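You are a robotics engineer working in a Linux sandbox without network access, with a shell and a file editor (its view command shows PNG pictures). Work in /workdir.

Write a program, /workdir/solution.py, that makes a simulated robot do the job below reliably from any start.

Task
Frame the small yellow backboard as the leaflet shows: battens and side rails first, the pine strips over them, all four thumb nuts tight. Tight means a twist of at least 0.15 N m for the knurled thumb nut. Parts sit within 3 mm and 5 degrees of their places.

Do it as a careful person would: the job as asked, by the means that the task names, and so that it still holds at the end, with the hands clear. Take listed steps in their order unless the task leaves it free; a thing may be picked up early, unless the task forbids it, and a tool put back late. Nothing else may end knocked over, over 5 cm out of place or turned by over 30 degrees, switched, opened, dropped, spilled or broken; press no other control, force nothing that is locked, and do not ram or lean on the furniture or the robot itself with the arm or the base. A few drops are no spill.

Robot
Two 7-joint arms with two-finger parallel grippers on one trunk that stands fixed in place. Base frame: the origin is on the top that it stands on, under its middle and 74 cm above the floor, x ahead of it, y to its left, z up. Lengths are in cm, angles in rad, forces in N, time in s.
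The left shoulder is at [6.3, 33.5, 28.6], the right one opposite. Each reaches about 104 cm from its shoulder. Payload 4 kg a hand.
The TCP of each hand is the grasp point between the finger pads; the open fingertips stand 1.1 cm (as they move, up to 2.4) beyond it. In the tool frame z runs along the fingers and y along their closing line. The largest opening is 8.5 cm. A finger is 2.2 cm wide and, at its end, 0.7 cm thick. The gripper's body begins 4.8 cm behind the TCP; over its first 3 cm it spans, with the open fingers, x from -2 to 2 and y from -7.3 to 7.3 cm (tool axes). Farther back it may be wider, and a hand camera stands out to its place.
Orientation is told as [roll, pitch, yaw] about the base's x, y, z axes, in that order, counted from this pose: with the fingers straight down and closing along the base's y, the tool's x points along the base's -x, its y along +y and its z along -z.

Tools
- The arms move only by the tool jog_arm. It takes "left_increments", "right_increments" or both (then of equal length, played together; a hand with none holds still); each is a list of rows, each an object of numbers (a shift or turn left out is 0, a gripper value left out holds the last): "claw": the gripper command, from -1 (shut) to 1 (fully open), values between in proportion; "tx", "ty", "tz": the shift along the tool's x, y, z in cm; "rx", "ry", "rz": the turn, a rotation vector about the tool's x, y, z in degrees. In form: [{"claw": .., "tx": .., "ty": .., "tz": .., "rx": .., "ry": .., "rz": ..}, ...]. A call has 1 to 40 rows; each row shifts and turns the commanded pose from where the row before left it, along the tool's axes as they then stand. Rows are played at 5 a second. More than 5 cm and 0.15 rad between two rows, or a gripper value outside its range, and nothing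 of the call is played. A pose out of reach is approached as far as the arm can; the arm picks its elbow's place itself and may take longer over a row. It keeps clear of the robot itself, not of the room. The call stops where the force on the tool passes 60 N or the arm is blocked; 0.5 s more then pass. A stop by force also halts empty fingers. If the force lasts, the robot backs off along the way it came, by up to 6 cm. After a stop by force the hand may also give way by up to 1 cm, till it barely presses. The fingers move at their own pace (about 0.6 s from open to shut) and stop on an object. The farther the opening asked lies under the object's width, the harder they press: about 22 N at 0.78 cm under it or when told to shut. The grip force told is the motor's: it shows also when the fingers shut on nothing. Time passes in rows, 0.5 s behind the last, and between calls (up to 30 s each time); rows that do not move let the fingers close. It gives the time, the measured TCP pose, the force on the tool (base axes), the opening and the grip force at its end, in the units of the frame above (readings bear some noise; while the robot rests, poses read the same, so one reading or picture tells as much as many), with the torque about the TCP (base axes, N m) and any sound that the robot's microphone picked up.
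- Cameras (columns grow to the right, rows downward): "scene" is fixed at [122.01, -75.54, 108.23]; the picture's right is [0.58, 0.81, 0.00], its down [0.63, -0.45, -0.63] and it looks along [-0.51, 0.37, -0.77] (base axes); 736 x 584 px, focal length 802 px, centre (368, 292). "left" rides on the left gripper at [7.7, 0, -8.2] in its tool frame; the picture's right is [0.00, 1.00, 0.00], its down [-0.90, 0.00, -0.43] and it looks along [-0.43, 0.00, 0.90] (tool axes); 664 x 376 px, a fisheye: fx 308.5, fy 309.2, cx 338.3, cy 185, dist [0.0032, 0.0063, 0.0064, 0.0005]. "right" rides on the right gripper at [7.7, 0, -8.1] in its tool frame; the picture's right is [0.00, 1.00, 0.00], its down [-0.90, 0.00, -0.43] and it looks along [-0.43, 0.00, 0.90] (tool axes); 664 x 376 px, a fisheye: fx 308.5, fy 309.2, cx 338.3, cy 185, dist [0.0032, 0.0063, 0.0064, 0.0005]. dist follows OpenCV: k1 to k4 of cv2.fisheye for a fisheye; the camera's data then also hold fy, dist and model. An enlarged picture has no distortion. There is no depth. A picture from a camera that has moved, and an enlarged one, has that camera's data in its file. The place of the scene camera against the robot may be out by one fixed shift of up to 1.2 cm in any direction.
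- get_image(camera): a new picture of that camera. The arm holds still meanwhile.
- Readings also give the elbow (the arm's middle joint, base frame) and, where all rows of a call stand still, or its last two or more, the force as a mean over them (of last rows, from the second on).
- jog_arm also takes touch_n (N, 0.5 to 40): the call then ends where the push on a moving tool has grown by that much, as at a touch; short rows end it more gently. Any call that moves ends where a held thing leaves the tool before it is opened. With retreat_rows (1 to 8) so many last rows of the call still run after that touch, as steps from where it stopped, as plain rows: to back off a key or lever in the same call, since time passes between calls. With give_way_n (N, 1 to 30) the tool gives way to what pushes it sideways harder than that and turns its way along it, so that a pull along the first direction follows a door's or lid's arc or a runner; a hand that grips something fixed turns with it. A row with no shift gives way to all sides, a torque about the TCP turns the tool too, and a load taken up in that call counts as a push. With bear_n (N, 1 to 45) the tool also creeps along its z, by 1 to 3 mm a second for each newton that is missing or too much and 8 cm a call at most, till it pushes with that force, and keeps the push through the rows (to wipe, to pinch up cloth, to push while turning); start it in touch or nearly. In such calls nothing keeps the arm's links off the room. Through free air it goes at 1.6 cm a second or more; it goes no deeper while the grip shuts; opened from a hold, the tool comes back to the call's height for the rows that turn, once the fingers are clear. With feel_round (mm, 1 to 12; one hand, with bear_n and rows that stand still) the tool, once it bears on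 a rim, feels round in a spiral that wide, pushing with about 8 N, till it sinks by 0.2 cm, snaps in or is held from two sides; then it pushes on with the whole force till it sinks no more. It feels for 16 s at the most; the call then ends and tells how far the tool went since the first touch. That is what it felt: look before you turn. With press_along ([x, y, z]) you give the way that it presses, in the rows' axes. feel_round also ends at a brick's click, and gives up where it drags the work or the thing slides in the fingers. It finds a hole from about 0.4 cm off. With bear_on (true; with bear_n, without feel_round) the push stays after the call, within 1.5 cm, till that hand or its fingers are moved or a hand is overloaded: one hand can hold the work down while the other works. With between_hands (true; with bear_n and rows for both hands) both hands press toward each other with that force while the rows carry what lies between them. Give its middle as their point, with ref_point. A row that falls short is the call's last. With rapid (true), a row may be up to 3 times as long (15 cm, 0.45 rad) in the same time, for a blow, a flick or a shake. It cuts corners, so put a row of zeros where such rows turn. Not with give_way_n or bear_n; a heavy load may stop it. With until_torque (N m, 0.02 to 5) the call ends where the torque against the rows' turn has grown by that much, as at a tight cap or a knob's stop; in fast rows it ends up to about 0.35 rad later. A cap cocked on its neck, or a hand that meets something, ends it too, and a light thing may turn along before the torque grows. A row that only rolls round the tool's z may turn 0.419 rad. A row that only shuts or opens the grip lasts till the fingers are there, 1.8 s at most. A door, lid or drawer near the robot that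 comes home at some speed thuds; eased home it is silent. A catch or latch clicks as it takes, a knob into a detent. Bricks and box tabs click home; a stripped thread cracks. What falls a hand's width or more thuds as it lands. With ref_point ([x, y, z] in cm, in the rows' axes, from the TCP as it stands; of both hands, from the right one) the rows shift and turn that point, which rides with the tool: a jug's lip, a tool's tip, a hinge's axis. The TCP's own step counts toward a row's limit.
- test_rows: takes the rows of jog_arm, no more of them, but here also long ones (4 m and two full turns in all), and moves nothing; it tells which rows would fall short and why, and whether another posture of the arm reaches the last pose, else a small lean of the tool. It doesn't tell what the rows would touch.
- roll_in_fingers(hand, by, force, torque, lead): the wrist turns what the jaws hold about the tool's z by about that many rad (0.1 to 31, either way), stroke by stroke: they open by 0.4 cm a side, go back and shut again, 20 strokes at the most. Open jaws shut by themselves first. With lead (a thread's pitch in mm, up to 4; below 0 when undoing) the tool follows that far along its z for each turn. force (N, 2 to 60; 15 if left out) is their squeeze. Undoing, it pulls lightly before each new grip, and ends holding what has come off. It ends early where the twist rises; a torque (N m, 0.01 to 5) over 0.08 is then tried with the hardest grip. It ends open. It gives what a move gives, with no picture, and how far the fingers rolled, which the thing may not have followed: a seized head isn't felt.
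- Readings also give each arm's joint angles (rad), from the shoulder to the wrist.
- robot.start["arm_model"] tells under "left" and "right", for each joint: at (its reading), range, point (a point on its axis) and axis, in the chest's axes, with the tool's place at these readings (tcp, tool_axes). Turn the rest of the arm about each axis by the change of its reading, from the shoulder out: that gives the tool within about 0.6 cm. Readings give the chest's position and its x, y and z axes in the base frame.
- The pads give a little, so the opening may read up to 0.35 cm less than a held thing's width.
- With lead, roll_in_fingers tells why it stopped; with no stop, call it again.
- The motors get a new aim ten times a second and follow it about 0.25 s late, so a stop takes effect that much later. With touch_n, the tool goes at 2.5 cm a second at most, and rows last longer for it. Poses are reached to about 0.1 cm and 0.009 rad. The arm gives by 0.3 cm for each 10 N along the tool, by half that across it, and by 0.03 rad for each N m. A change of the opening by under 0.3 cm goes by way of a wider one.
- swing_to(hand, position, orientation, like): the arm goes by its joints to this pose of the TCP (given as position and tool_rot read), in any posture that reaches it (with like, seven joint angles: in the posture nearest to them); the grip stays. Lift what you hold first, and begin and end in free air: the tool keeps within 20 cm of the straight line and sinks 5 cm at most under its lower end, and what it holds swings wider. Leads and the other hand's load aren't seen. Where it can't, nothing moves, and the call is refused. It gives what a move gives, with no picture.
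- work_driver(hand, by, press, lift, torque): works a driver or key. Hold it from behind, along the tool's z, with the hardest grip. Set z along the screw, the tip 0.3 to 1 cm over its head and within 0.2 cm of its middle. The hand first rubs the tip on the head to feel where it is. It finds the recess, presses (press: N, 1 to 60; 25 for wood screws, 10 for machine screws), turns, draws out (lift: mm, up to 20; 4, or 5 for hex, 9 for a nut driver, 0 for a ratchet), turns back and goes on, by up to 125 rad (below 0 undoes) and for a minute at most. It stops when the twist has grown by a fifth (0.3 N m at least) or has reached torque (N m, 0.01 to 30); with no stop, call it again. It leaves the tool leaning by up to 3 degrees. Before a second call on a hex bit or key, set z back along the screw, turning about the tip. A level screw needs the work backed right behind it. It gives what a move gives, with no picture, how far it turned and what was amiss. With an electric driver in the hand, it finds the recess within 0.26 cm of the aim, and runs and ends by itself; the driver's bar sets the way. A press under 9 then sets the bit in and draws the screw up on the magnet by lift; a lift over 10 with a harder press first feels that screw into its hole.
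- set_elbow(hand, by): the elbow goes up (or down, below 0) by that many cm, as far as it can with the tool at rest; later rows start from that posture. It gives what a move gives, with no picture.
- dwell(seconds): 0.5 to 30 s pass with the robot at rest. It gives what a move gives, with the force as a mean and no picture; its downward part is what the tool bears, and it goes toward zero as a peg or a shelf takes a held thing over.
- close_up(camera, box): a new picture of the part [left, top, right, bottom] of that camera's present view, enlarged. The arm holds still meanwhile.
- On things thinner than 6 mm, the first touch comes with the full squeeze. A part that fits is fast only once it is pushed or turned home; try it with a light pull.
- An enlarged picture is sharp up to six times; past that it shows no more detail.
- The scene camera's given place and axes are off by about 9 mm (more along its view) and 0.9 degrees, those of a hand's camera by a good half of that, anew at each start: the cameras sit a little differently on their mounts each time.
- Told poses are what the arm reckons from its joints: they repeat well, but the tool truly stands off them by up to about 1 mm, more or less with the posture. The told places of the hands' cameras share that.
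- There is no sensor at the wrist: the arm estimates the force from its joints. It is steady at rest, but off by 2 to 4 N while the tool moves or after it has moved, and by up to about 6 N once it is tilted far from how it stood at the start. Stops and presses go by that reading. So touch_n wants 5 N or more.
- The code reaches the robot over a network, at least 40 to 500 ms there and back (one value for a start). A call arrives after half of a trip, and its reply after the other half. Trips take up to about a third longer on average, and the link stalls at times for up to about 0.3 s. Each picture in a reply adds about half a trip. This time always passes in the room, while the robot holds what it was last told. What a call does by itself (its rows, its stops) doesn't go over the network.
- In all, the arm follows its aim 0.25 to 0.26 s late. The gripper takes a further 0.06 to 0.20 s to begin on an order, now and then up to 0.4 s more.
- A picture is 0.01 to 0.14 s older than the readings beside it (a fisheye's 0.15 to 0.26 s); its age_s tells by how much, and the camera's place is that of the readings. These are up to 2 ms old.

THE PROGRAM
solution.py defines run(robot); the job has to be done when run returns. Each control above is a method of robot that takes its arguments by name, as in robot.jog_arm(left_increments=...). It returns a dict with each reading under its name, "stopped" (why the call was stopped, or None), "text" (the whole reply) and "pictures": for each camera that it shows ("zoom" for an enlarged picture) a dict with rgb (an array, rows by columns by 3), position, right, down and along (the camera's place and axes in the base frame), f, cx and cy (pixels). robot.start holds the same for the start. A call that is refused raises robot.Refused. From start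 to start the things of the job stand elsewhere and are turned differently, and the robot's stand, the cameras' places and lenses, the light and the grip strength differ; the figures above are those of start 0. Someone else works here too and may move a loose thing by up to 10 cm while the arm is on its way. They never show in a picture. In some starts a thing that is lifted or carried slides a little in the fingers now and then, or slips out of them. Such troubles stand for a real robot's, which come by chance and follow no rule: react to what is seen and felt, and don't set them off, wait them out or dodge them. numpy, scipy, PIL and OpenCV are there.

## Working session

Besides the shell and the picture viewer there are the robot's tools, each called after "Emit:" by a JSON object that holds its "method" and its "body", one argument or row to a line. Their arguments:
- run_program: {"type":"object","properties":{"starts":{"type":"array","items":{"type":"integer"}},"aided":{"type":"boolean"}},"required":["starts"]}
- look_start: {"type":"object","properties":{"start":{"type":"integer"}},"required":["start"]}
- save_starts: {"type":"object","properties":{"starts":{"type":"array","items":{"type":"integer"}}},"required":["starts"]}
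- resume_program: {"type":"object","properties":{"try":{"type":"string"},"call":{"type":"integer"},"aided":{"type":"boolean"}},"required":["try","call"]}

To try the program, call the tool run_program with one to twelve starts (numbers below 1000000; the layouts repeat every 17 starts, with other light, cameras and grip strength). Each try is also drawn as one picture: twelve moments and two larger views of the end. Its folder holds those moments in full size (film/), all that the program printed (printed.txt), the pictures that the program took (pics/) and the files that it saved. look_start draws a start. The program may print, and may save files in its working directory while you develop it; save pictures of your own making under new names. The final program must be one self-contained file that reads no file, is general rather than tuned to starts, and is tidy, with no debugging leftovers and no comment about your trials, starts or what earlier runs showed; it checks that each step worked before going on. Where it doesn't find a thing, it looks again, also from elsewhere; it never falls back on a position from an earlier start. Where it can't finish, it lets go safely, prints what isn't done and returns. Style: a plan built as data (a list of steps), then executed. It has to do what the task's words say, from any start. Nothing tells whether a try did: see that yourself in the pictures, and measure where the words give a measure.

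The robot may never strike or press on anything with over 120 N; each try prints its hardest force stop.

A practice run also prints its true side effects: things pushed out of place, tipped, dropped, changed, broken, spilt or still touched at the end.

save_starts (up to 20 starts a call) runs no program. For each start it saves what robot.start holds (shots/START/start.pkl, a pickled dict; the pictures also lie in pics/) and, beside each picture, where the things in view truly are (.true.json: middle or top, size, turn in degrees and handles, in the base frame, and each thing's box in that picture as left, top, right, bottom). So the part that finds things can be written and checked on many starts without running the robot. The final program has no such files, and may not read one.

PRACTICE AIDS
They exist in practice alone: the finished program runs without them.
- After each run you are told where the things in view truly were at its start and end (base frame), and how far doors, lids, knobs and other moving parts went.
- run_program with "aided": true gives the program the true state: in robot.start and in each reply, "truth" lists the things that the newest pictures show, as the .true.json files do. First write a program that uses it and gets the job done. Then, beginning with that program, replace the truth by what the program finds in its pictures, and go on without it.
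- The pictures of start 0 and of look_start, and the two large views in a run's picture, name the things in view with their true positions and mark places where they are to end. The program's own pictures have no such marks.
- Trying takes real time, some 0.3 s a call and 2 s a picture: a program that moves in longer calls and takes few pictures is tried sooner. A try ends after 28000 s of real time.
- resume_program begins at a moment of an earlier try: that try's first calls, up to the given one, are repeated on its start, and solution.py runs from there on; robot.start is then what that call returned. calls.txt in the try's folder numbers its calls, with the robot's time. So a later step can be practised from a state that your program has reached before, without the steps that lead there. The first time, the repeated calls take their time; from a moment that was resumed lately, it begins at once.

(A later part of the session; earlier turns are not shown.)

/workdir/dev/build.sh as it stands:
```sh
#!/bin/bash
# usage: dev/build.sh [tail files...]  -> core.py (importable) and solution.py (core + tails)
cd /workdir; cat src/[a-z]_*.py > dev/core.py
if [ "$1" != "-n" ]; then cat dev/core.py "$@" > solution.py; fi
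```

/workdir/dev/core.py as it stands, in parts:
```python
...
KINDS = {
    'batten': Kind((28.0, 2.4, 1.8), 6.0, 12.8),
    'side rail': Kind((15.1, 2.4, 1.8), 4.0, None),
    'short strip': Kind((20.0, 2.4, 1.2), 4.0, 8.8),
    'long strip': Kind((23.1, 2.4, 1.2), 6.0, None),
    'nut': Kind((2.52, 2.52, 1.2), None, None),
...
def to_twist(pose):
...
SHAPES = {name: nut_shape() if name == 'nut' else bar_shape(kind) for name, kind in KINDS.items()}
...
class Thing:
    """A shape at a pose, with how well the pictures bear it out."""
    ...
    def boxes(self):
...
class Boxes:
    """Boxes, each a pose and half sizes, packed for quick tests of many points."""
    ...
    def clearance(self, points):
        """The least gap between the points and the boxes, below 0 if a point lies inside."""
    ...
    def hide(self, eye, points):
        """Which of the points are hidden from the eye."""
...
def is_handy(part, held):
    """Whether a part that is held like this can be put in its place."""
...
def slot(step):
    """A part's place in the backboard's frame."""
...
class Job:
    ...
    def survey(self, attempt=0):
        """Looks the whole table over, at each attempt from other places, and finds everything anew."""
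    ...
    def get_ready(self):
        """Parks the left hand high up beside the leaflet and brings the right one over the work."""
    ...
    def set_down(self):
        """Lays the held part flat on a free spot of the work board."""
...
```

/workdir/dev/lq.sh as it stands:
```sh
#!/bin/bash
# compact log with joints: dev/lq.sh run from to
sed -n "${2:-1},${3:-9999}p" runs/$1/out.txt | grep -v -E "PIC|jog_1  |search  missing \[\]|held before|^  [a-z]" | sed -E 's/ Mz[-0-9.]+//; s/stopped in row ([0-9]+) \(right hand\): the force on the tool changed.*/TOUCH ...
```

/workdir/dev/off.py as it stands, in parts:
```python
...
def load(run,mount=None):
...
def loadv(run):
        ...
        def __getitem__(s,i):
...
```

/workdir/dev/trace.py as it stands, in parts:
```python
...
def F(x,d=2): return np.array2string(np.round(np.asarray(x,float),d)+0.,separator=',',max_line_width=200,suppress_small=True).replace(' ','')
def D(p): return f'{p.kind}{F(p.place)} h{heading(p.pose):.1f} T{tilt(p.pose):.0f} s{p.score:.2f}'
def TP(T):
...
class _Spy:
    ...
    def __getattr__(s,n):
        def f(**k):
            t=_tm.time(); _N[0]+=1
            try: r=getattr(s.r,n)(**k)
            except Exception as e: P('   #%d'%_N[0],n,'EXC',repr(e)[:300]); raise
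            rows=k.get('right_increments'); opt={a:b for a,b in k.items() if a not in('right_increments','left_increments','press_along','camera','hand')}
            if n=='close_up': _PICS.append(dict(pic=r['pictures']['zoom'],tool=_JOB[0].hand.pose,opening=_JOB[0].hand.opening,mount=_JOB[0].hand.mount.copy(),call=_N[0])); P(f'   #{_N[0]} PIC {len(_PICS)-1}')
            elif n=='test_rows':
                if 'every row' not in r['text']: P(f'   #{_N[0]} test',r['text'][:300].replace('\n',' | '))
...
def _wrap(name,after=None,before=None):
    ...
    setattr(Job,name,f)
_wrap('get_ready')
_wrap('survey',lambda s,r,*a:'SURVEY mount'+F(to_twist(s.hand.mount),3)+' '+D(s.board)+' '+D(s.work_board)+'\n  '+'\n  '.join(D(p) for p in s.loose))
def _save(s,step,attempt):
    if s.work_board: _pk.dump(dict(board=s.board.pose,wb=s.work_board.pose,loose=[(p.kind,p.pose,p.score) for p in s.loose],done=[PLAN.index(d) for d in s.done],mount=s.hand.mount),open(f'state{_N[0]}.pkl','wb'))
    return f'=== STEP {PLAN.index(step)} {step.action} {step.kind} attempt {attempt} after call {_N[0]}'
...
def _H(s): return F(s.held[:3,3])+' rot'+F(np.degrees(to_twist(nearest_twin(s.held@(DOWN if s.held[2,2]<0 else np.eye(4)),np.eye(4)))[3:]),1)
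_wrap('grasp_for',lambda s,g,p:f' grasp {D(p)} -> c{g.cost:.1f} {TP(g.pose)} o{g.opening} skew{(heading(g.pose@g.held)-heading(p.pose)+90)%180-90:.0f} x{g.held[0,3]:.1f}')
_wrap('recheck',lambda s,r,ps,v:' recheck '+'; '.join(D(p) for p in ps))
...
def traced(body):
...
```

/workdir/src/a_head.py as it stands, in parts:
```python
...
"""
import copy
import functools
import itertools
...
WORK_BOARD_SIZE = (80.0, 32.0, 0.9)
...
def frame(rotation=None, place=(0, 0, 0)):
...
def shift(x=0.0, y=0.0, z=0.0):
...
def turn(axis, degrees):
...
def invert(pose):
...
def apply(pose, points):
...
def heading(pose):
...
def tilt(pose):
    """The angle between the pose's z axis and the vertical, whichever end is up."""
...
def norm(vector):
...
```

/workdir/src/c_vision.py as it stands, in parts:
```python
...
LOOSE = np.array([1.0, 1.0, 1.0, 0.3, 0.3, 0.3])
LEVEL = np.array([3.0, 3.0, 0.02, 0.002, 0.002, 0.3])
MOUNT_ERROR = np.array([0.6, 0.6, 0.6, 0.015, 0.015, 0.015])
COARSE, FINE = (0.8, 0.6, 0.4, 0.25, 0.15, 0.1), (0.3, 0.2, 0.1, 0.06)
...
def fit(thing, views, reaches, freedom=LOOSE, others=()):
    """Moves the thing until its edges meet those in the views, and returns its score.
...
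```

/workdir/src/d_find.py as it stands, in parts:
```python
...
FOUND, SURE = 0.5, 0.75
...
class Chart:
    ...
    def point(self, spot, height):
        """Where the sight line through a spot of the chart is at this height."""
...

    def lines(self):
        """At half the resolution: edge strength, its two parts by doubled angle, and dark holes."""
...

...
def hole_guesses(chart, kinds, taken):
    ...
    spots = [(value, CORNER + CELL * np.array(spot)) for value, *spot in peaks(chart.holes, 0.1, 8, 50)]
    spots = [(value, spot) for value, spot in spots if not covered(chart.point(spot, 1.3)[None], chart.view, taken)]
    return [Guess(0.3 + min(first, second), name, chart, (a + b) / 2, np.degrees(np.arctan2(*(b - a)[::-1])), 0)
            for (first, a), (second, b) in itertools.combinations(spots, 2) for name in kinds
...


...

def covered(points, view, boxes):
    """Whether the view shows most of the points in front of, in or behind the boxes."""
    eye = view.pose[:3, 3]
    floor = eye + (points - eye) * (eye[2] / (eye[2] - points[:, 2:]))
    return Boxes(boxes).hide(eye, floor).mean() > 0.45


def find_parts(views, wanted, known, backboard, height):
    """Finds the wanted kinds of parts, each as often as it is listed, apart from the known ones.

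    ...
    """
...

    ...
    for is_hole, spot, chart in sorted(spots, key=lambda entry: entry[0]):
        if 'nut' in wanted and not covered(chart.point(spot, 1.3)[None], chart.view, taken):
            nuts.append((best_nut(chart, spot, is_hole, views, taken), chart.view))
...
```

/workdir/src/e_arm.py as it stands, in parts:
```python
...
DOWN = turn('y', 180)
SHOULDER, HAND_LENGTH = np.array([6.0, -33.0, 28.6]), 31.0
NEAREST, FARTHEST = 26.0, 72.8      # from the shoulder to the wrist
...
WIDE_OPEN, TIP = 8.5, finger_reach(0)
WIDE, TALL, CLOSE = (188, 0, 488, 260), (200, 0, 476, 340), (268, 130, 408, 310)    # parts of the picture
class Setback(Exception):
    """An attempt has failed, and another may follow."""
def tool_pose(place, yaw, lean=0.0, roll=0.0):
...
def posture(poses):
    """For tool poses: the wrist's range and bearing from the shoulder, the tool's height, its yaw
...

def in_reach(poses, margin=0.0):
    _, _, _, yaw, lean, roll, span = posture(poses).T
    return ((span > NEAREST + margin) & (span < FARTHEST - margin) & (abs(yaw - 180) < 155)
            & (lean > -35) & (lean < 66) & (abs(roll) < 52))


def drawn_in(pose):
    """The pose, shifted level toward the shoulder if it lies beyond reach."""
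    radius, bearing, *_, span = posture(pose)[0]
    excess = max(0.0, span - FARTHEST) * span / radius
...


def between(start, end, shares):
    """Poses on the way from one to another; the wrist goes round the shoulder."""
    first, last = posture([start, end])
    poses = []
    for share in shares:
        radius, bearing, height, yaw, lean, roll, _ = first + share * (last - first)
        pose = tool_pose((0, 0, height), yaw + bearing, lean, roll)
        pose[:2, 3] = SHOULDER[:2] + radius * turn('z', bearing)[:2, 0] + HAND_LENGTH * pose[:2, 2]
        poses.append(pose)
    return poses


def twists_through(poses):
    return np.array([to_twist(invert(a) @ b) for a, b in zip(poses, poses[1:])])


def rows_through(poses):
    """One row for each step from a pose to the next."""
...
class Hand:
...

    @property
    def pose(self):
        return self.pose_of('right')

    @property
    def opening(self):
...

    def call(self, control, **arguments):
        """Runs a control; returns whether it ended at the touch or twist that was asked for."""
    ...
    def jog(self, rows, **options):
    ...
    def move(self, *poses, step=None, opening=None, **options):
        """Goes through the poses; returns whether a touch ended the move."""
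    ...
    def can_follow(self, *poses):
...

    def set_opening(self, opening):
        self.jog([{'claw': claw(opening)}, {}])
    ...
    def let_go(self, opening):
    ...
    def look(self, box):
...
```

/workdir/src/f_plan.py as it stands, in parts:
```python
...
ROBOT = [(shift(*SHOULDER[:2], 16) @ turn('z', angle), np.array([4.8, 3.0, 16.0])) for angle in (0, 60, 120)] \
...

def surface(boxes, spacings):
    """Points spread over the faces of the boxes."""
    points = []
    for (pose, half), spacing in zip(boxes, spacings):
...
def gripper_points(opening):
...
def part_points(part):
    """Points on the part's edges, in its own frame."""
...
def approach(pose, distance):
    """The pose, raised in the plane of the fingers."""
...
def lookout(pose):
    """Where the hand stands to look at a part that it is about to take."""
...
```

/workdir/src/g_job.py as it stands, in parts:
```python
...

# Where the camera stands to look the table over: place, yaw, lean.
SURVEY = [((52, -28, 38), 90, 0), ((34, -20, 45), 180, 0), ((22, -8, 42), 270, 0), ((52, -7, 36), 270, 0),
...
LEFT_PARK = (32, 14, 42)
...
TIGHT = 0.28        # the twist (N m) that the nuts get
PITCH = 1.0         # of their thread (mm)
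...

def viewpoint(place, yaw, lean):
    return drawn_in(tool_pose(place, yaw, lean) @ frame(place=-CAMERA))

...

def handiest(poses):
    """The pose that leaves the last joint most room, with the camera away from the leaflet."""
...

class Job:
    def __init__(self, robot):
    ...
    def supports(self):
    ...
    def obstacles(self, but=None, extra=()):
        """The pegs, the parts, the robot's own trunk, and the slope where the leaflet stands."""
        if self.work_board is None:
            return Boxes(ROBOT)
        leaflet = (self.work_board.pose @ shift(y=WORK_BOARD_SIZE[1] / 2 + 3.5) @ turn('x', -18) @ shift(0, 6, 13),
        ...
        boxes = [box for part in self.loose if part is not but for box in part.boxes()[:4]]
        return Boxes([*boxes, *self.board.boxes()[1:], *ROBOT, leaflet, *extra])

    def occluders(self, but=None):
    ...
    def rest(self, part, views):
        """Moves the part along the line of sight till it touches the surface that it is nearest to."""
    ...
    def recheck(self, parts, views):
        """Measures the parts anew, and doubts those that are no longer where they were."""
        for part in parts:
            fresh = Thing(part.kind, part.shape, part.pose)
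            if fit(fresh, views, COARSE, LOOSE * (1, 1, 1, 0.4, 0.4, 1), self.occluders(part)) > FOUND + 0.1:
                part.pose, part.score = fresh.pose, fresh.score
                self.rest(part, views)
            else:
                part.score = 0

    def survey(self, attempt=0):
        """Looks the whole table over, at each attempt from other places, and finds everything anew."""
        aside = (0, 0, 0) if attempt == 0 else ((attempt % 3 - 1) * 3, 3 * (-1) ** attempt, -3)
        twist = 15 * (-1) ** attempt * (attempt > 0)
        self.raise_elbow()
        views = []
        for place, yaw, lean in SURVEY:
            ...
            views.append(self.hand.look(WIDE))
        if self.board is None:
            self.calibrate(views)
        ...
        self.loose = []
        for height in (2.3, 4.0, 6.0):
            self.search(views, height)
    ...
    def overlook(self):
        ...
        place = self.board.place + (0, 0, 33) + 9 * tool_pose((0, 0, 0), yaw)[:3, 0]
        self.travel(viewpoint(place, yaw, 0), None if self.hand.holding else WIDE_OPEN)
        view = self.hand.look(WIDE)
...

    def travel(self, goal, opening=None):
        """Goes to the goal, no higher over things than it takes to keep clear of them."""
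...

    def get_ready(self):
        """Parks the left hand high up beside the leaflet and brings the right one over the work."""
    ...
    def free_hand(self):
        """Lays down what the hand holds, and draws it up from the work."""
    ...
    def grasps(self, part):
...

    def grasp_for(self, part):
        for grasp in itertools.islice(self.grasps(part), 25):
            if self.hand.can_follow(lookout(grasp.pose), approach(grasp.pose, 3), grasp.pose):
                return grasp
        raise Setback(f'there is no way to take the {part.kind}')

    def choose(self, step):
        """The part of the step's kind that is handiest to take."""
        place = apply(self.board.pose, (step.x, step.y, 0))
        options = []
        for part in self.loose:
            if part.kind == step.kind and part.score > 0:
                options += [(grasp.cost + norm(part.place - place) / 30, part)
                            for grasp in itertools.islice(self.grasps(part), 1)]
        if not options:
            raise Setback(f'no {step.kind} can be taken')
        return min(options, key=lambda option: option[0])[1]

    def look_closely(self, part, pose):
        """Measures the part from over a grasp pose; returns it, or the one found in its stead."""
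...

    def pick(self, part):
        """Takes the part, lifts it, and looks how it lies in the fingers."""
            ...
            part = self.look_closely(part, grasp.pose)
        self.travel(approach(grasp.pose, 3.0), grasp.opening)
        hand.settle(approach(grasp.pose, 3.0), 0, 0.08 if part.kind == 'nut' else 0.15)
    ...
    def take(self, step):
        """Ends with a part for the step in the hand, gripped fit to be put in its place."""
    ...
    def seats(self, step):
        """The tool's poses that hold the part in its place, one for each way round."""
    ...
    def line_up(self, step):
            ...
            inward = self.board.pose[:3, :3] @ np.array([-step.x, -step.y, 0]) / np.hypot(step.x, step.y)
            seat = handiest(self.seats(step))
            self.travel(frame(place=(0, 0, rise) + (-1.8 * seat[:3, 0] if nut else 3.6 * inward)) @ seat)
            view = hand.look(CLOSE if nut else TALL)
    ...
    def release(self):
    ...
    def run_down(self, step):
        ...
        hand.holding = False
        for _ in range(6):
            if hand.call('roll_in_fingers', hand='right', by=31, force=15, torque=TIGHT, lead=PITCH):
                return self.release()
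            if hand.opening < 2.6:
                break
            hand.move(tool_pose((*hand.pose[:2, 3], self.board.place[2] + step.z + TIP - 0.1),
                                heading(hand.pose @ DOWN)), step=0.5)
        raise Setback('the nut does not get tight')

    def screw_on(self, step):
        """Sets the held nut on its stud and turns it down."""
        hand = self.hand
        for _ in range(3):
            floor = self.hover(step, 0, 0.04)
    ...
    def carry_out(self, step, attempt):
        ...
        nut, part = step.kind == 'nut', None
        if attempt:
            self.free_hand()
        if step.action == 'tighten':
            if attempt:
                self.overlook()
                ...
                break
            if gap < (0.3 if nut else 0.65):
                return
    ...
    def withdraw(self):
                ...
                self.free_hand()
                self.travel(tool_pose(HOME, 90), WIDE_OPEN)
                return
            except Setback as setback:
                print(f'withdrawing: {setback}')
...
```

View /tmp/m.png

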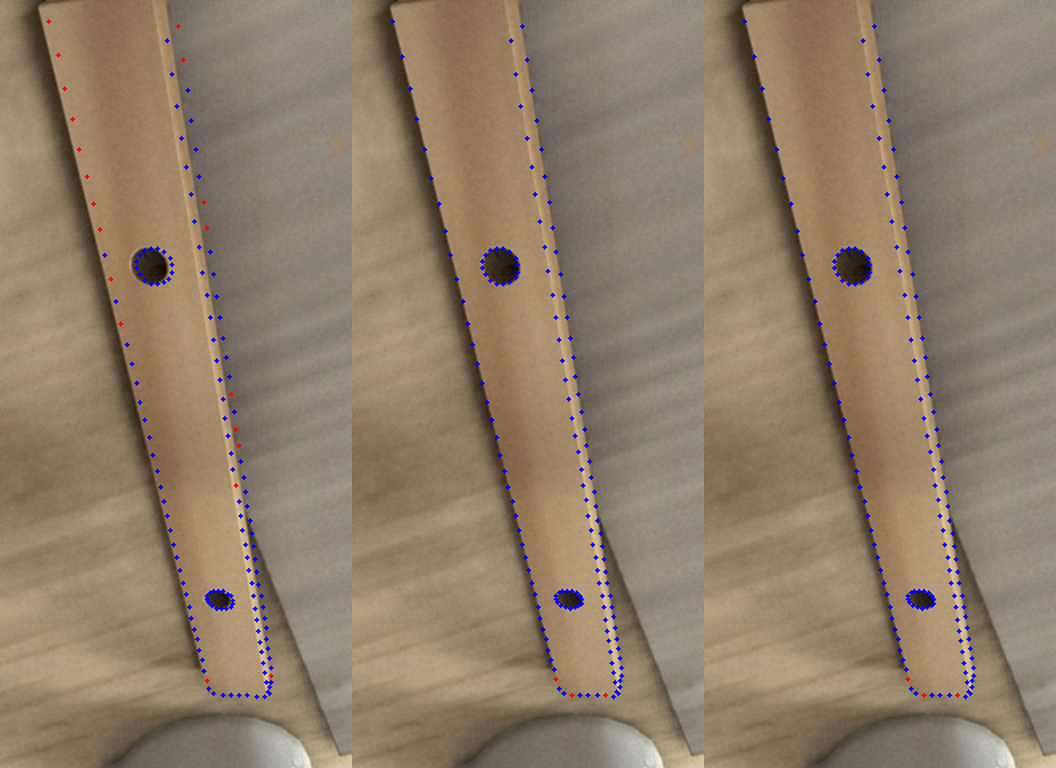

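```bash
cd /workdir
cat > /tmp/ed.py <<'E'
def sub(f,a,b):
    f='/workdir/'+f; s=open(f).read(); assert s.count(a)==1,(f,a,s.count(a)); open(f,'w').write(s.replace(a,b))
def cut(f,a,b,new):
    f='/workdir/'+f; s=open(f).read(); assert s.count(a)==1,(f,a); i=s.index(a); j=s.index(b,i+1) if b else len(s); open(f,'w').write(s[:i]+new+s[j:])
E
cp /tmp/ed.py dev/ed.py; cd dev; python3 - <<'E'
from ed import *
sub('src/a_head.py','import copy\n','import contextlib\nimport copy\n')
# ---- arm
cut('src/e_arm.py','def in_reach(','def drawn_in','''def in_reach(poses, margin=0.0):
    """Whether the arm gets to the poses with its wrist on its own side and its last joint free."""
    radius, bearing, _, yaw, lean, roll, span = posture(poses).T
    aside = SHOULDER[1] + radius * np.sin(np.radians(bearing))
    return ((span > NEAREST + margin) & (span < FARTHEST - margin) & (aside < 2) & (abs(bearing - 10) < 85)
            & (abs(yaw - 180) < 150) & (lean > -35) & (lean < 66) & (abs(roll) < 52))


''')
cut('src/e_arm.py','def between(','def twists_through','''def between(start, end, shares):
    """Poses on the way from one to another; the wrist goes straight but keeps off the shoulder."""
    radii, bearings, heights, yaws, leans, rolls, _ = posture([start, end]).T
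    wrists = radii * np.exp(1j * np.radians(bearings))
    poses = []
    for share in shares:
        wrist, height, yaw, lean, roll = (first + share * (last - first)
                                          for first, last in (wrists, heights, yaws + bearings, leans, rolls))
        wrist *= max(1.0, min(*radii, 32.0) / abs(wrist))
        pose = tool_pose((0, 0, height), yaw, lean, roll)
        pose[:2, 3] = SHOULDER[:2] + (wrist.real, wrist.imag) + HAND_LENGTH * pose[:2, 2]
        poses.append(pose)
    return poses


''')
sub('src/e_arm.py','''    def call(self, control''','''    @property
    def joints(self):
        return self.readings['right_joint angles']

    def call(self, control''')
sub('src/e_arm.py','''    def set_opening(self''','''    def lift_elbow(self):
        """Brings the elbow back up if it has wandered aside."""
        if abs(self.joints[2]) > 0.6:
            with contextlib.suppress(Setback):
                self.call('set_elbow', hand='right', by=15)

    def unwind(self):
        """Rolls the empty hand back till its last joint is well clear of its stop."""
        angle = np.degrees(min(0.0, self.joints[6] + 0.6))
        count = int(-angle / 20)
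        if count:
            self.jog([{'rz': float(angle / (count + 1))}] * (count + 1))

    def set_opening(self''')
# ---- planning
sub('src/f_plan.py','''

def surface(''','''LEFT_PARK = (36, 14, 50)
LEFT_HAND = (shift(*LEFT_PARK) @ shift(z=20), np.array([13.0, 11.0, 24.0]))


def surface(''')
s=open('../src/f_plan.py').read()
s+='''

def plan_drag(part, work_board, supports, obstacles):
    """For a part that the fingers cannot get round: the pose of the shut fingers on top of it, and
    the shift that takes it to where there is more room."""
    points = apply(part.pose, part_points(part))
    onto_board, half = invert(work_board.pose), np.array(WORK_BOARD_SIZE[:2]) / 2

    def state(way):
        moved = points + way
        overhang = (abs(apply(onto_board, moved)[:, :2]) - half).max()
        return np.array([obstacles.clearance(moved), supports.clearance(moved + (0, 0, 0.3)), -overhang])

    limits, options = np.minimum(state(np.zeros(3)), (0.2, 0.1, 1.0)) - 0.12, []
    for angle in range(0, 360, 15):
        for length in np.arange(0.5, 5.1, 0.5):
            way = length * turn('z', angle)[:3, 0]
            if (state(way) < limits).any():
                break
            remoteness = max(0.0, norm((part.place + way - SHOULDER)[:2]) - 70)
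            options.append((min(state(way)[0], 3.5) - 0.1 * length - 0.5 * remoteness, way))
    if not options:
        return None
    way = max(options, key=lambda option: option[0])[1]
    top = points[np.linalg.norm((points - part.place)[:, :2], axis=1) < 1.8, 2].max()
    poses = [tool_pose((*(part.place + ahead * way / norm(way))[:2], top + 1.1 * abs(np.sin(np.radians(lean)))),
                       yaw, lean) @ shift(z=-TIP)
             for lean in (0, 20, -20, 40, 60) for ahead in (0, 0.6) for yaw in range(0, 360, 15)]
    poses = [pose for pose in poses if in_reach([pose, frame(place=way) @ pose]).all()]
    pose = max(poses, default=None, key=lambda pose: min(0.4, obstacles.clearance(apply(pose, gripper_points(0.0))))
               - tilt(pose) / 200 - abs(posture(pose)[0, 3] - 150) / 2000)
    return None if pose is None else (pose, way)
'''
open('../src/f_plan.py','w').write(s)
# ---- finding things that lie on others
cut('src/d_find.py','def covered(','def find_parts','''def covered(points, view, boxes):
    """Whether the view shows most of the points in or behind the boxes, or, if low, in front of them."""
    eye = view.pose[:3, 3]
    ends = np.where(points[:, 2:] > 3.3, points[:, 2:] - 0.2, 0)
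    return Boxes(boxes).hide(eye, eye + (points - eye) * (eye[2] - ends) / (eye[2] - points[:, 2:])).mean() > 0.45


''')
sub('src/d_find.py','''    spots = [(value, spot) for value, spot in spots if not covered(chart.point(spot, 1.3)[None], chart.view, taken)]
''','''    spots = [(value, spot) for value, spot in spots if chart.is_free(spot, taken)]
''')
sub('src/d_find.py','''not covered(chart.point(spot, 1.3)[None], chart.view, taken):''','''chart.is_free(spot, taken):''')
sub('src/d_find.py','''    def lines(self):''','''    def is_free(self, spot, boxes):
        return not covered(self.point(spot, self.height - 0.6)[None], self.view, boxes)

    def lines(self):''')
# ---- job
J='src/g_job.py'
cut(J,'# Where the camera stands','GUARD =','''# Where the camera stands to look the table over: place, yaw, lean, roll.
SURVEY = [((52, -28, 38), 90, 0, 0), ((41, -20, 43), 180, -9, 0), ((29, -8, 40), 270, 0, -11), ((52, -7, 36), 270, 0, 0),
          ((58, -21, 43), 180, 10, 0), ((85, -19, 43), 190, 22, 0), ((80, -30, 40), 130, 25, 0)]
HOME, HOME_JOINTS = [52, -26, 30], [0.15, 0.45, 0, 1.4, 0, 1.3, -1.7]
MIDDLE = (55, -20)  # where there is room to turn a held bar
ATTEMPTS = 10
''')
sub(J,'''def viewpoint(place, yaw, lean):
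    return drawn_in(tool_pose(place, yaw, lean) @''','''def viewpoint(place, yaw, lean=0, roll=0):
    return drawn_in(tool_pose(place, yaw, lean, roll) @''')
cut(J,'def handiest(','class Job','''def handiest(poses, yaw=130):
    """The pose that leaves the last joint most room, with the camera away from the leaflet."""
    return min(poses, key=lambda pose: abs(posture(pose)[0, 3] - yaw))


def upright(place):
    """The tool straight down at a place, turned so that the wrist has a whole stroke before it."""
    return handiest([tool_pose(place, yaw) for yaw in range(0, 360, 5)], 160)


''')
sub(J,'''        """The pegs, the parts, the robot's own trunk, and the slope where the leaflet stands."""
        if self.work_board is None:
            return Boxes(ROBOT)''','''        """The pegs, the parts, the rest of the robot, and the slope where the leaflet stands."""
        if self.work_board is None:
            return Boxes([*ROBOT, LEFT_HAND])''')
sub(J,'*ROBOT, leaflet, *extra]','*ROBOT, LEFT_HAND, leaflet, *extra]')
cut(J,'''        for part in parts:
            fresh =''','''    def survey''','''        for part in parts:
            others = self.occluders(part)
            steady, free = Thing(part.kind, part.shape, part.pose), Thing(part.kind, part.shape, part.pose)
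            fit(steady, views, COARSE[2:], STEADY, others)
            fit(steady, views, FINE[2:], LOOSE * (1, 1, 1, 0.4, 0.4, 1), others)
            fit(free, views, COARSE, LOOSE * (1, 1, 1, 0.4, 0.4, 1), others)
            fresh = steady if steady.score > free.score - 0.03 else free
            if fresh.score > FOUND + 0.1:
                part.pose, part.score = fresh.pose, fresh.score
                self.rest(part, views)
            else:
                part.score = 0

''')
sub('src/c_vision.py','MOUNT_ERROR = np','STEADY = np.array([0.05, 0.05, 0.05, 0.002, 0.002, 0.002])\nMOUNT_ERROR = np')
cut(J,'''        aside = (0, 0, 0) if''','''        if self.board is None:''','''        aside = (0, 0, 0) if attempt == 0 else (attempt % 3 * 1.5, 2 * (-1) ** attempt, -2)
        twist = 12 * (-1) ** attempt * (attempt > 0)
        views = []
        for place, yaw, lean, roll in SURVEY:
            self.travel(viewpoint(np.add(place, aside), yaw + twist, lean, roll), WIDE_OPEN)
            views.append(self.hand.look(WIDE))
''')
sub(J,'for height in (2.3, 4.0, 6.0):','for height in (2.3, 3.5, 4.8, 6.0, 7.2):')
sub(J,'viewpoint(place, yaw, 0), None','viewpoint(place, yaw), None')
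cut(J,'    def travel(self','    def get_ready','''    def route(self, goal, opening):
        """Poses that lead to the goal clear of everything, no higher over things than it takes."""
        start = self.hand.pose
        points = gripper_points(round(max(self.hand.opening, opening or 0), 1))[::2]
        if self.hand.holding:
            points = np.vstack([points, apply(self.held, part_points(self.part))])
        around = self.supports(), self.obstacles()

        def room(pose):
            return min(boxes.clearance(apply(pose, points)) for boxes in around)

        def is_clear(first, last):
            count = int(5 + norm(last[:3, 3] - first[:3, 3]) / 1.5 + abs(np.diff(posture([first, last])[:, 3])[0]) / 6)
            return all(room(pose) > need for pose in between(first, last, np.linspace(0, 1, count)))

        need = min(1.0, room(start) - 0.1, room(goal) - 0.1)
        for rise, round_about in sorted(itertools.product((0, 1.5, 3, 4.5, 6, 8, 11, 15, 20), (0, 5)), key=sum):
            height = min(start[2, 3], goal[2, 3]) + rise
            poses = [drawn_in(shift(z=height - pose[2, 3]) @ pose) if height > pose[2, 3] + 0.01 else pose
                     for pose in (start, goal)]
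            if round_about:
                poses[1:1] = [frame(pose[:3, :3], (*MIDDLE, pose[2, 3])) for pose in poses]
            if in_reach(poses[1:-1]).all() and all(map(is_clear, poses, poses[1:])):
                return [pose for pose in poses if pose is not start and pose is not goal] + [goal]
        raise Setback('there is no clear way for the hand')

    def travel(self, goal, opening=None):
        hand = self.hand
        hand.lift_elbow()
        hand.move(*self.route(goal, opening), opening=opening)
        if 0.6 < norm(hand.pose[:3, 3] - goal[:3, 3]) < 4.0:
            hand.move(goal)
        if norm(hand.pose[:3, 3] - goal[:3, 3]) > 2.0:
            raise Setback('the arm fell short')

    def swing_home(self):
        self.hand.call('swing_to', hand='right', position=HOME, orientation=[0, 0, np.pi / 2], like=HOME_JOINTS)

    def go_home(self):
        """Brings the empty hand high over the work, with the arm in its usual posture."""
        hand = self.hand
        with contextlib.suppress(Setback):
            self.travel(tool_pose(HOME, 90), WIDE_OPEN)
        if hand.pose[2, 3] < HOME[2] - 2:
            hand.rise(HOME[2] - hand.pose[2, 3], step=3)
        self.swing_home()

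''')
cut(J,'''    def grasp_for(self''','''    def look_closely''','''    def grasp_for(self, part):
        for grasp in itertools.islice(self.grasps(part), 25):
            if self.hand.can_follow(lookout(grasp.pose), approach(grasp.pose, 3), grasp.pose):
                return grasp
        return None

    def choose(self, step):
        """The part of the step's kind that is handiest to take."""
        place = apply(self.board.pose, (step.x, step.y, 0))
        parts = [part for part in self.loose if part.kind == step.kind and part.score > 0]
        if not parts:
            raise Setback(f'no {step.kind} is in sight')
        return min(parts, key=lambda part: next((grasp.cost for grasp in self.grasps(part)), 99)
                   + norm(part.place - place) / 30)

''')
cut(J,'''    def pick(self''','''        self.travel(approach(grasp.pose, 3.0), grasp.opening)''','''    def drag(self, part, pose, way):
        """Sets the shut fingers on top of the part and draws it along."""
        hand = self.hand
        self.travel(shift(z=1.5) @ pose, 0.0)
        hand.move(shift(z=-0.5) @ pose, step=0.4, touch_n=5.0)
        poses = [frame(place=share * way) @ hand.pose for share in np.linspace(0, 1, 2 + int(norm(way) / 0.3))]
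        hand.jog(rows_through(poses), bear_n=6.0, press_along=(-hand.pose[2, :3]).tolist())
        hand.rise(3.0)
        part.pose = frame(place=way) @ part.pose

    def size_up(self, part):
        """Looks closely at the part, and makes room round it if need be; returns it and its grasp."""
        looked_from = None
        for _ in range(9):
            grasp = self.grasp_for(part)
            drag = None if grasp else plan_drag(part, self.work_board, self.supports(), self.obstacles(part))
            if not (grasp or drag):
                break
            pose = grasp.pose if grasp else drag[0]
            if looked_from is None or norm(looked_from[:3, 3] - pose[:3, 3]) > 5:
                looked_from, part = pose, self.look_closely(part, pose)
            elif grasp:
                return part, grasp
            else:
                looked_from = self.drag(part, *drag)
        raise Setback(f'there is no way to take the {part.kind}')

    def pick(self, part):
        """Takes the part, lifts it, and looks how it lies in the fingers."""
        hand = self.hand
        part, grasp = self.size_up(part)
''')
sub(J,'''                looked_from = self.drag(part, *drag)
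''','''                self.drag(part, *drag)
                looked_from = None
''')
sub(J,"            seat = handiest(self.seats(step))\n","            seat = handiest(self.seats(step), 160 if nut else 130)\n")
cut(J,"        for _ in range(6):\n            if hand.call('roll","        raise Setback('the nut does not get tight')",'''        for _ in range(6):
            tight = hand.call('roll_in_fingers', hand='right', by=31, force=15, torque=TIGHT, lead=PITCH)
            if hand.opening < 2.6:
                hand.let_go(3.6)
                hand.unwind()
                break
            hand.unwind()
            if tight:
                return self.release()
            hand.lift_elbow()
            hand.move(tool_pose((*hand.pose[:2, 3], self.board.place[2] + step.z + TIP - 0.1),
                                heading(hand.pose @ DOWN)), step=0.5)
''')
sub(J,'''        if attempt:
            self.free_hand()
''','''        if attempt:
            self.free_hand()
            self.go_home()
''')
sub(J,'''                self.travel(tool_pose(HOME, 90), WIDE_OPEN)
                return
''','''                return self.go_home()
''')
sub(J,"if gap < (0.3 if nut else 0.65):","if gap < (0.2 if nut else 0.65):")
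E
cd ..; grep -n "LEFT_PARK\|raise_elbow" src/*.py; dev/build.sh -n; cat > /tmp/a.py <<'E'
import sys; sys.path.insert(0,'/workdir/dev')
from off import *
OLD=[((34,-20,45),180,0,0),((22,-8,42),270,0,0)]
V=loadv('013_start60'); v=V[0]; rel=invert(v.tool)@v.told
for p in OLD+SURVEY:
    T=viewpoint(*p); w=T[:3,3]-31*T[:3,2]; C=T@rel
    cs=[]
    for px in ((0,0),(663,0),(663,560),(0,560),(332,300)):
        r=C[:3,:3]@np.r_[(px-v.centre)/v.focal,1]; cs.append((C[:3,3]-r*(C[2,3]-1.5)/r[2])[:2].round().astype(int).tolist())
    print(p,w.round(),round(norm(w-(6,-33,70.6)),1),in_reach(T),cs)
V=loadv('013_start60')
st=pickle.load(open('runs/013_start60/state159.pkl','rb'))
P=[p for k,p,s in st['loose'] if k=='long strip' and p[0,3]<20][0]
i=[k for k in range(len(V)) if list.__getitem__(V,k)['call']==163][0]; v=V[i]
n=Thing('long strip',SHAPES['long strip'],P);fit(n,[v],COARSE[2:],STEADY);print(n.place,n.score);fit(n,[v],FINE[2:],LOOSE*(1,1,1,.4,.4,1));print(n.place,n.score)
E
python3 /tmp/a.py
```

```text
src/f_plan.py:10:LEFT_PARK = (36, 14, 50)
src/f_plan.py:11:LEFT_HAND = (shift(*LEFT_PARK) @ shift(z=20), np.array([13.0, 11.0, 24.0]))
src/g_job.py:274:        way = left[:3, :3].T @ (LEFT_PARK - left[:3, 3])
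((34, -20, 45), 180, 0, 0) [ 26. -20.  68.] 24.3 [ True] [[45, 1], [45, -41], [3, -52], [3, 12], [27, -20]]
((22, -8, 42), 270, 0, 0) [ 22. -16.  65.] 24.3 [ True] [[3, 3], [41, 3], [52, -37], [-8, -37], [22, -14]]
((52, -28, 38), 90, 0, 0) [ 52. -20.  61.] 48.7 [ True] [[69, -38], [35, -38], [25, -2], [79, -2], [52, -22]]
((41, -20, 43), 180, -9, 0) [ 37. -20.  67.] 33.8 [ True] [[45, -1], [45, -39], [0, -55], [0, 15], [28, -20]]
((29, -8, 40), 270, 0, -11) [ 33. -16.  62.] 33.4 [ True] [[0, 3], [39, 1], [47, -33], [-13, -41], [22, -14]]
((52, -7, 36), 270, 0, 0) [ 52. -15.  59.] 50.9 [ True] [[35, 2], [68, 2], [77, -32], [27, -32], [52, -12]]
((58, -21, 43), 180, 10, 0) [ 46. -21.  64.] 42.7 [ True] [[77, 0], [77, -42], [38, -48], [38, 6], [59, -21]]
((85, -19, 43), 190, 22, 0) [ 70. -22.  61.] 65.2 [ True] [[111, 10], [120, -37], [80, -46], [71, 4], [94, -17]]
((80, -30, 40), 130, 25, 0) [ 69. -17.  57.] 66.6 [ True] [[118, -40], [83, -69], [58, -39], [93, -9], [87, -38]]
[ 11.26301549 -14.77220619   1.37007685] 0.844028097116453
[ 11.24178427 -14.82652588   1.25049544] 0.8482518871048059
```

```bash
cd /workdir/dev; python3 - <<'E'
from ed import *
sub('dev/trace.py',"call=_N[0])); P(","call=_N[0],truth=r.get('truth'))); P(")
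sub('dev/trace.py',"_wrap('grasp_for',lambda s,g,p:f' grasp","_wrap('drag',before=lambda s,p,T,w:f' DRAG {D(p)} by {F(w)} at {TP(T)}')\n_wrap('grasp_for',lambda s,g,p:f' NO GRASP {D(p)}' if g is None else f' grasp")
sub('dev/trace.py',"_wrap('get_ready')","_wrap('get_ready',lambda s,r:'left elbow '+F(s.hand.readings['left_elbow'])+F(s.hand.readings['left_position']))")
sub('dev/trace.py',"_wrap('survey',lambda s,r,*a:'SURVEY mount'+F(to_twist(s.hand.mount),3)+' '+D(s.board)+' '+D(s.work_board)+'\\n  '+'\\n  '.join(D(p) for p in s.loose))",
"""_NM={'small yellow backboard':'backboard','yellow frame batten':'batten','brown side rail':'side rail','short pine cover strip':'short strip','long pine cover strip':'long strip','knurled thumb nut':'nut'}
def _cmp(s):
    T={}
    for p in _PICS[-7:]:
        t=p['truth'] or []
        for x in (t['things'] if isinstance(t,dict) else t):
            if x['name'] in _NM and not any(k[0]==_NM[x['name']] and norm(np.subtract(k[1],x['centre']))<.3 for k in T): T[(_NM[x['name']],tuple(x['centre']))]=x
    out=[]; known=s.loose+[Thing(st.kind,None,s.board.pose@slot(st)) for st in s.done]
    for (k,c),x in T.items():
        if k!='backboard' and not any(p.kind==k and norm(p.place-c)<.45 for p in known): out.append(f' MISSED {k}{F(c)} yaw{x["yaw"]} T{x["tilt"]}')
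    for p in s.loose if T else []:
        if not any(p.kind==k and norm(p.place-c)<.45 for k,c in T): out.append(' GHOST '+D(p))
    return ''.join('\\n'+o for o in out)
_wrap('survey',lambda s,r,*a:'SURVEY mount'+F(to_twist(s.hand.mount),3)+' '+D(s.board)+' '+D(s.work_board)+'\\n  '+'\\n  '.join(D(p) for p in s.loose)+_cmp(s))""")
E
cat > x4.py <<'E'
def _body(robot):
    global levelled
    job=Job(robot); job.get_ready(); job.survey(); h=job.hand
    for kind,way in (('nut',(0,2.5,0)),('batten',(2.5,0,0)),('short strip',(0,3.,0))):
        part=min([p for p in job.loose if p.kind==kind and p.place[2]>1.3 and tilt(p.pose)<3],key=lambda p:p.place[0])
        pose=upright(part.place+(0,0,KINDS[kind].size[2]/2+TIP)); part=job.look_closely(part,pose); P('before',D(part))
        job.drag(part,pose,np.array(way)); P('expect',D(part))
        try: P('after',D(job.look_closely(part,pose)))
        except Setback as e: P(e)
    job.travel(tool_pose((45,-20,15),250)); job.travel(tool_pose((35,-20,15),60)); h.call('set_elbow',hand='right',by=-10); h.call('set_elbow',hand='right',by=15); h.call('set_elbow',hand='right',by=15)
    nut=min([p for p in job.loose if p.kind=='nut'],key=lambda p:abs(p.place[0]-55)); old=levelled
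    levelled=lambda part,held:old(part,held@turn('x',180))
    try:
        for i in range(2):
            job.pick(nut); job.set_down(); nut=job.part
    except Setback as e: P('FLIP',e)
    levelled=old
    job.survey(1); nut=min([p for p in job.loose if p.kind=='nut'],key=lambda p:p.pose[2,2]); P('NOW',D(nut),nut.pose[2,2])
    for i in range(4):
        job.pick(nut); ok=is_handy(job.part,job.held); job.set_down(); nut=job.part
        if ok: break
    print('flipped back after',i)
run=traced(_body)
E
cd ..; dev/build.sh dev/trace.py dev/x4.py; python3 -c "import solution"
```

```text
(no output)
```

Emit:
{"method": "run_program", "body": {
  "starts": [51,52],
  "aided": true
}}

```text
start 51: the program ran to its end; ended at 233 s after 142 calls; force stops 0; side effects: none; picture: runs/014_start51/film.png
truly, at the start (base frame, cm): small yellow backboard middle [53.8, -12.8, 3.4], turned -3.0 degrees; yellow frame batten middle [33.0, -17.0, 1.8], turned 90.0 degrees; yellow frame batten middle [71.0, -17.0, 1.8], turned 90.0 degrees; brown side rail middle [28.2, -9.1, 1.8], turned 86.0 degrees; brown side rail middle [76.5, -17.0, 1.8], turned 90.0 degrees; short pine cover strip middle [22.0, -17.0, 1.5], turned 90.0 degrees; short pine cover strip middle [82.0, -17.0, 1.5], turned 90.0 degrees; long pine cover strip middle [17.0, -23.4, 1.5], turned -86.0 degrees; long pine cover strip middle [90.5, -25.4, 1.5], turned -71.0 degrees; knurled thumb nut middle [43.7, -28.3, 1.5], turned 144.0 degrees; knurled thumb nut middle [27.2, -30.5, 1.5], turned 174.0 degrees; knurled thumb nut middle [66.7, -27.6, 1.5], turned 20.0 degrees; knurled thumb nut middle [58.9, -35.2, 0.6], turned -44.0 degrees; picture frame leaflet middle [53.7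, 13.7, 13.3], turned -5.0 degrees; frame work board middle [52.0, -17.0, 0.5], turned 0.0 degrees
truly, at the end (base frame, cm): small yellow backboard middle [53.8, -12.8, 3.4], turned -3.0 degrees; yellow frame batten middle [34.8, -17.0, 1.8], turned 89.0 degrees; yellow frame batten middle [71.0, -17.0, 1.8], turned 90.0 degrees; brown side rail middle [28.2, -9.1, 1.8], turned 86.0 degrees; brown side rail middle [76.5, -17.0, 1.8], turned 90.0 degrees; short pine cover strip middle [22.1, -14.9, 1.5], turned 90.0 degrees; short pine cover strip middle [82.0, -17.0, 1.5], turned 90.0 degrees; long pine cover strip middle [17.0, -23.4, 1.5], turned -86.0 degrees; long pine cover strip middle [90.5, -25.4, 1.5], turned -71.0 degrees; knurled thumb nut middle [43.7, -28.3, 1.5], turned 144.0 degrees; knurled thumb nut middle [27.2, -30.5, 1.5], turned 174.0 degrees; knurled thumb nut middle [66.7, -27.6, 1.5], turned 20.0 degrees; knurled thumb nut middle [55.4, -30.6, 1.5], turned 53.0 degrees; frame work board middle [52.0, -17.0, 0.5], turned 0.0 degrees; picture frame leaflet middle [53.7, 13.7, 13.3], turned -5.0 degrees
flipped back after 0

start 52: the program ran to its end; ended at 203 s after 127 calls; force stops 0; side effects: none; picture: runs/014_start52/film.png
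truly, at the start (base frame, cm): small yellow backboard middle [52.0, -12.5, 3.4], turned 0.0 degrees; yellow frame batten middle [33.0, -17.0, 1.8], turned 90.0 degrees; yellow frame batten middle [71.0, -17.0, 1.8], turned 90.0 degrees; brown side rail middle [27.3, -22.1, 1.8], turned -79.0 degrees; brown side rail middle [76.5, -17.0, 1.8], turned 90.0 degrees; short pine cover strip middle [22.0, -17.0, 1.5], turned 90.0 degrees; short pine cover strip middle [82.0, -17.0, 1.5], turned 90.0 degrees; long pine cover strip middle [16.5, -17.0, 1.5], turned 90.0 degrees; long pine cover strip middle [87.5, -17.0, 1.5], turned 90.0 degrees; knurled thumb nut middle [43.4, -25.6, 1.5], turned 73.0 degrees; knurled thumb nut middle [46.8, -31.9, 1.5], turned -175.0 degrees; knurled thumb nut middle [57.6, -35.3, 0.6], turned 59.0 degrees; knurled thumb nut middle [57.8, -28.1, 1.5], turned 79.0 degrees; picture frame leaflet middle [57.0, 12.2, 13.3], turned 3.0 degrees; frame work board middle [52.0, -17.0, 0.5], turned 0.0 degrees
truly, at the end (base frame, cm): small yellow backboard middle [52.0, -12.5, 3.4], turned 0.0 degrees; yellow frame batten middle [35.1, -17.1, 1.8], turned 87.0 degrees; yellow frame batten middle [71.0, -17.0, 1.8], turned 90.0 degrees; brown side rail middle [27.3, -22.1, 1.8], turned -79.0 degrees; brown side rail middle [76.5, -17.0, 1.8], turned 90.0 degrees; short pine cover strip middle [21.9, -15.2, 1.5], turned 90.0 degrees; short pine cover strip middle [82.0, -17.0, 1.5], turned 90.0 degrees; long pine cover strip middle [16.5, -17.0, 1.5], turned 90.0 degrees; long pine cover strip middle [87.5, -17.0, 1.5], turned 90.0 degrees; knurled thumb nut middle [43.5, -23.7, 1.5], turned 73.0 degrees; knurled thumb nut middle [46.8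, -31.9, 1.5], turned -175.0 degrees; knurled thumb nut middle [66.7, -25.0, 1.5], turned 148.0 degrees; knurled thumb nut middle [58.4, -27.4, 1.5], turned 83.0 degrees; frame work board middle [52.0, -17.0, 0.5], turned 0.0 degrees; picture frame leaflet middle [57.0, 12.2, 13.3], turned 3.0 degrees
flipped back after 0
```

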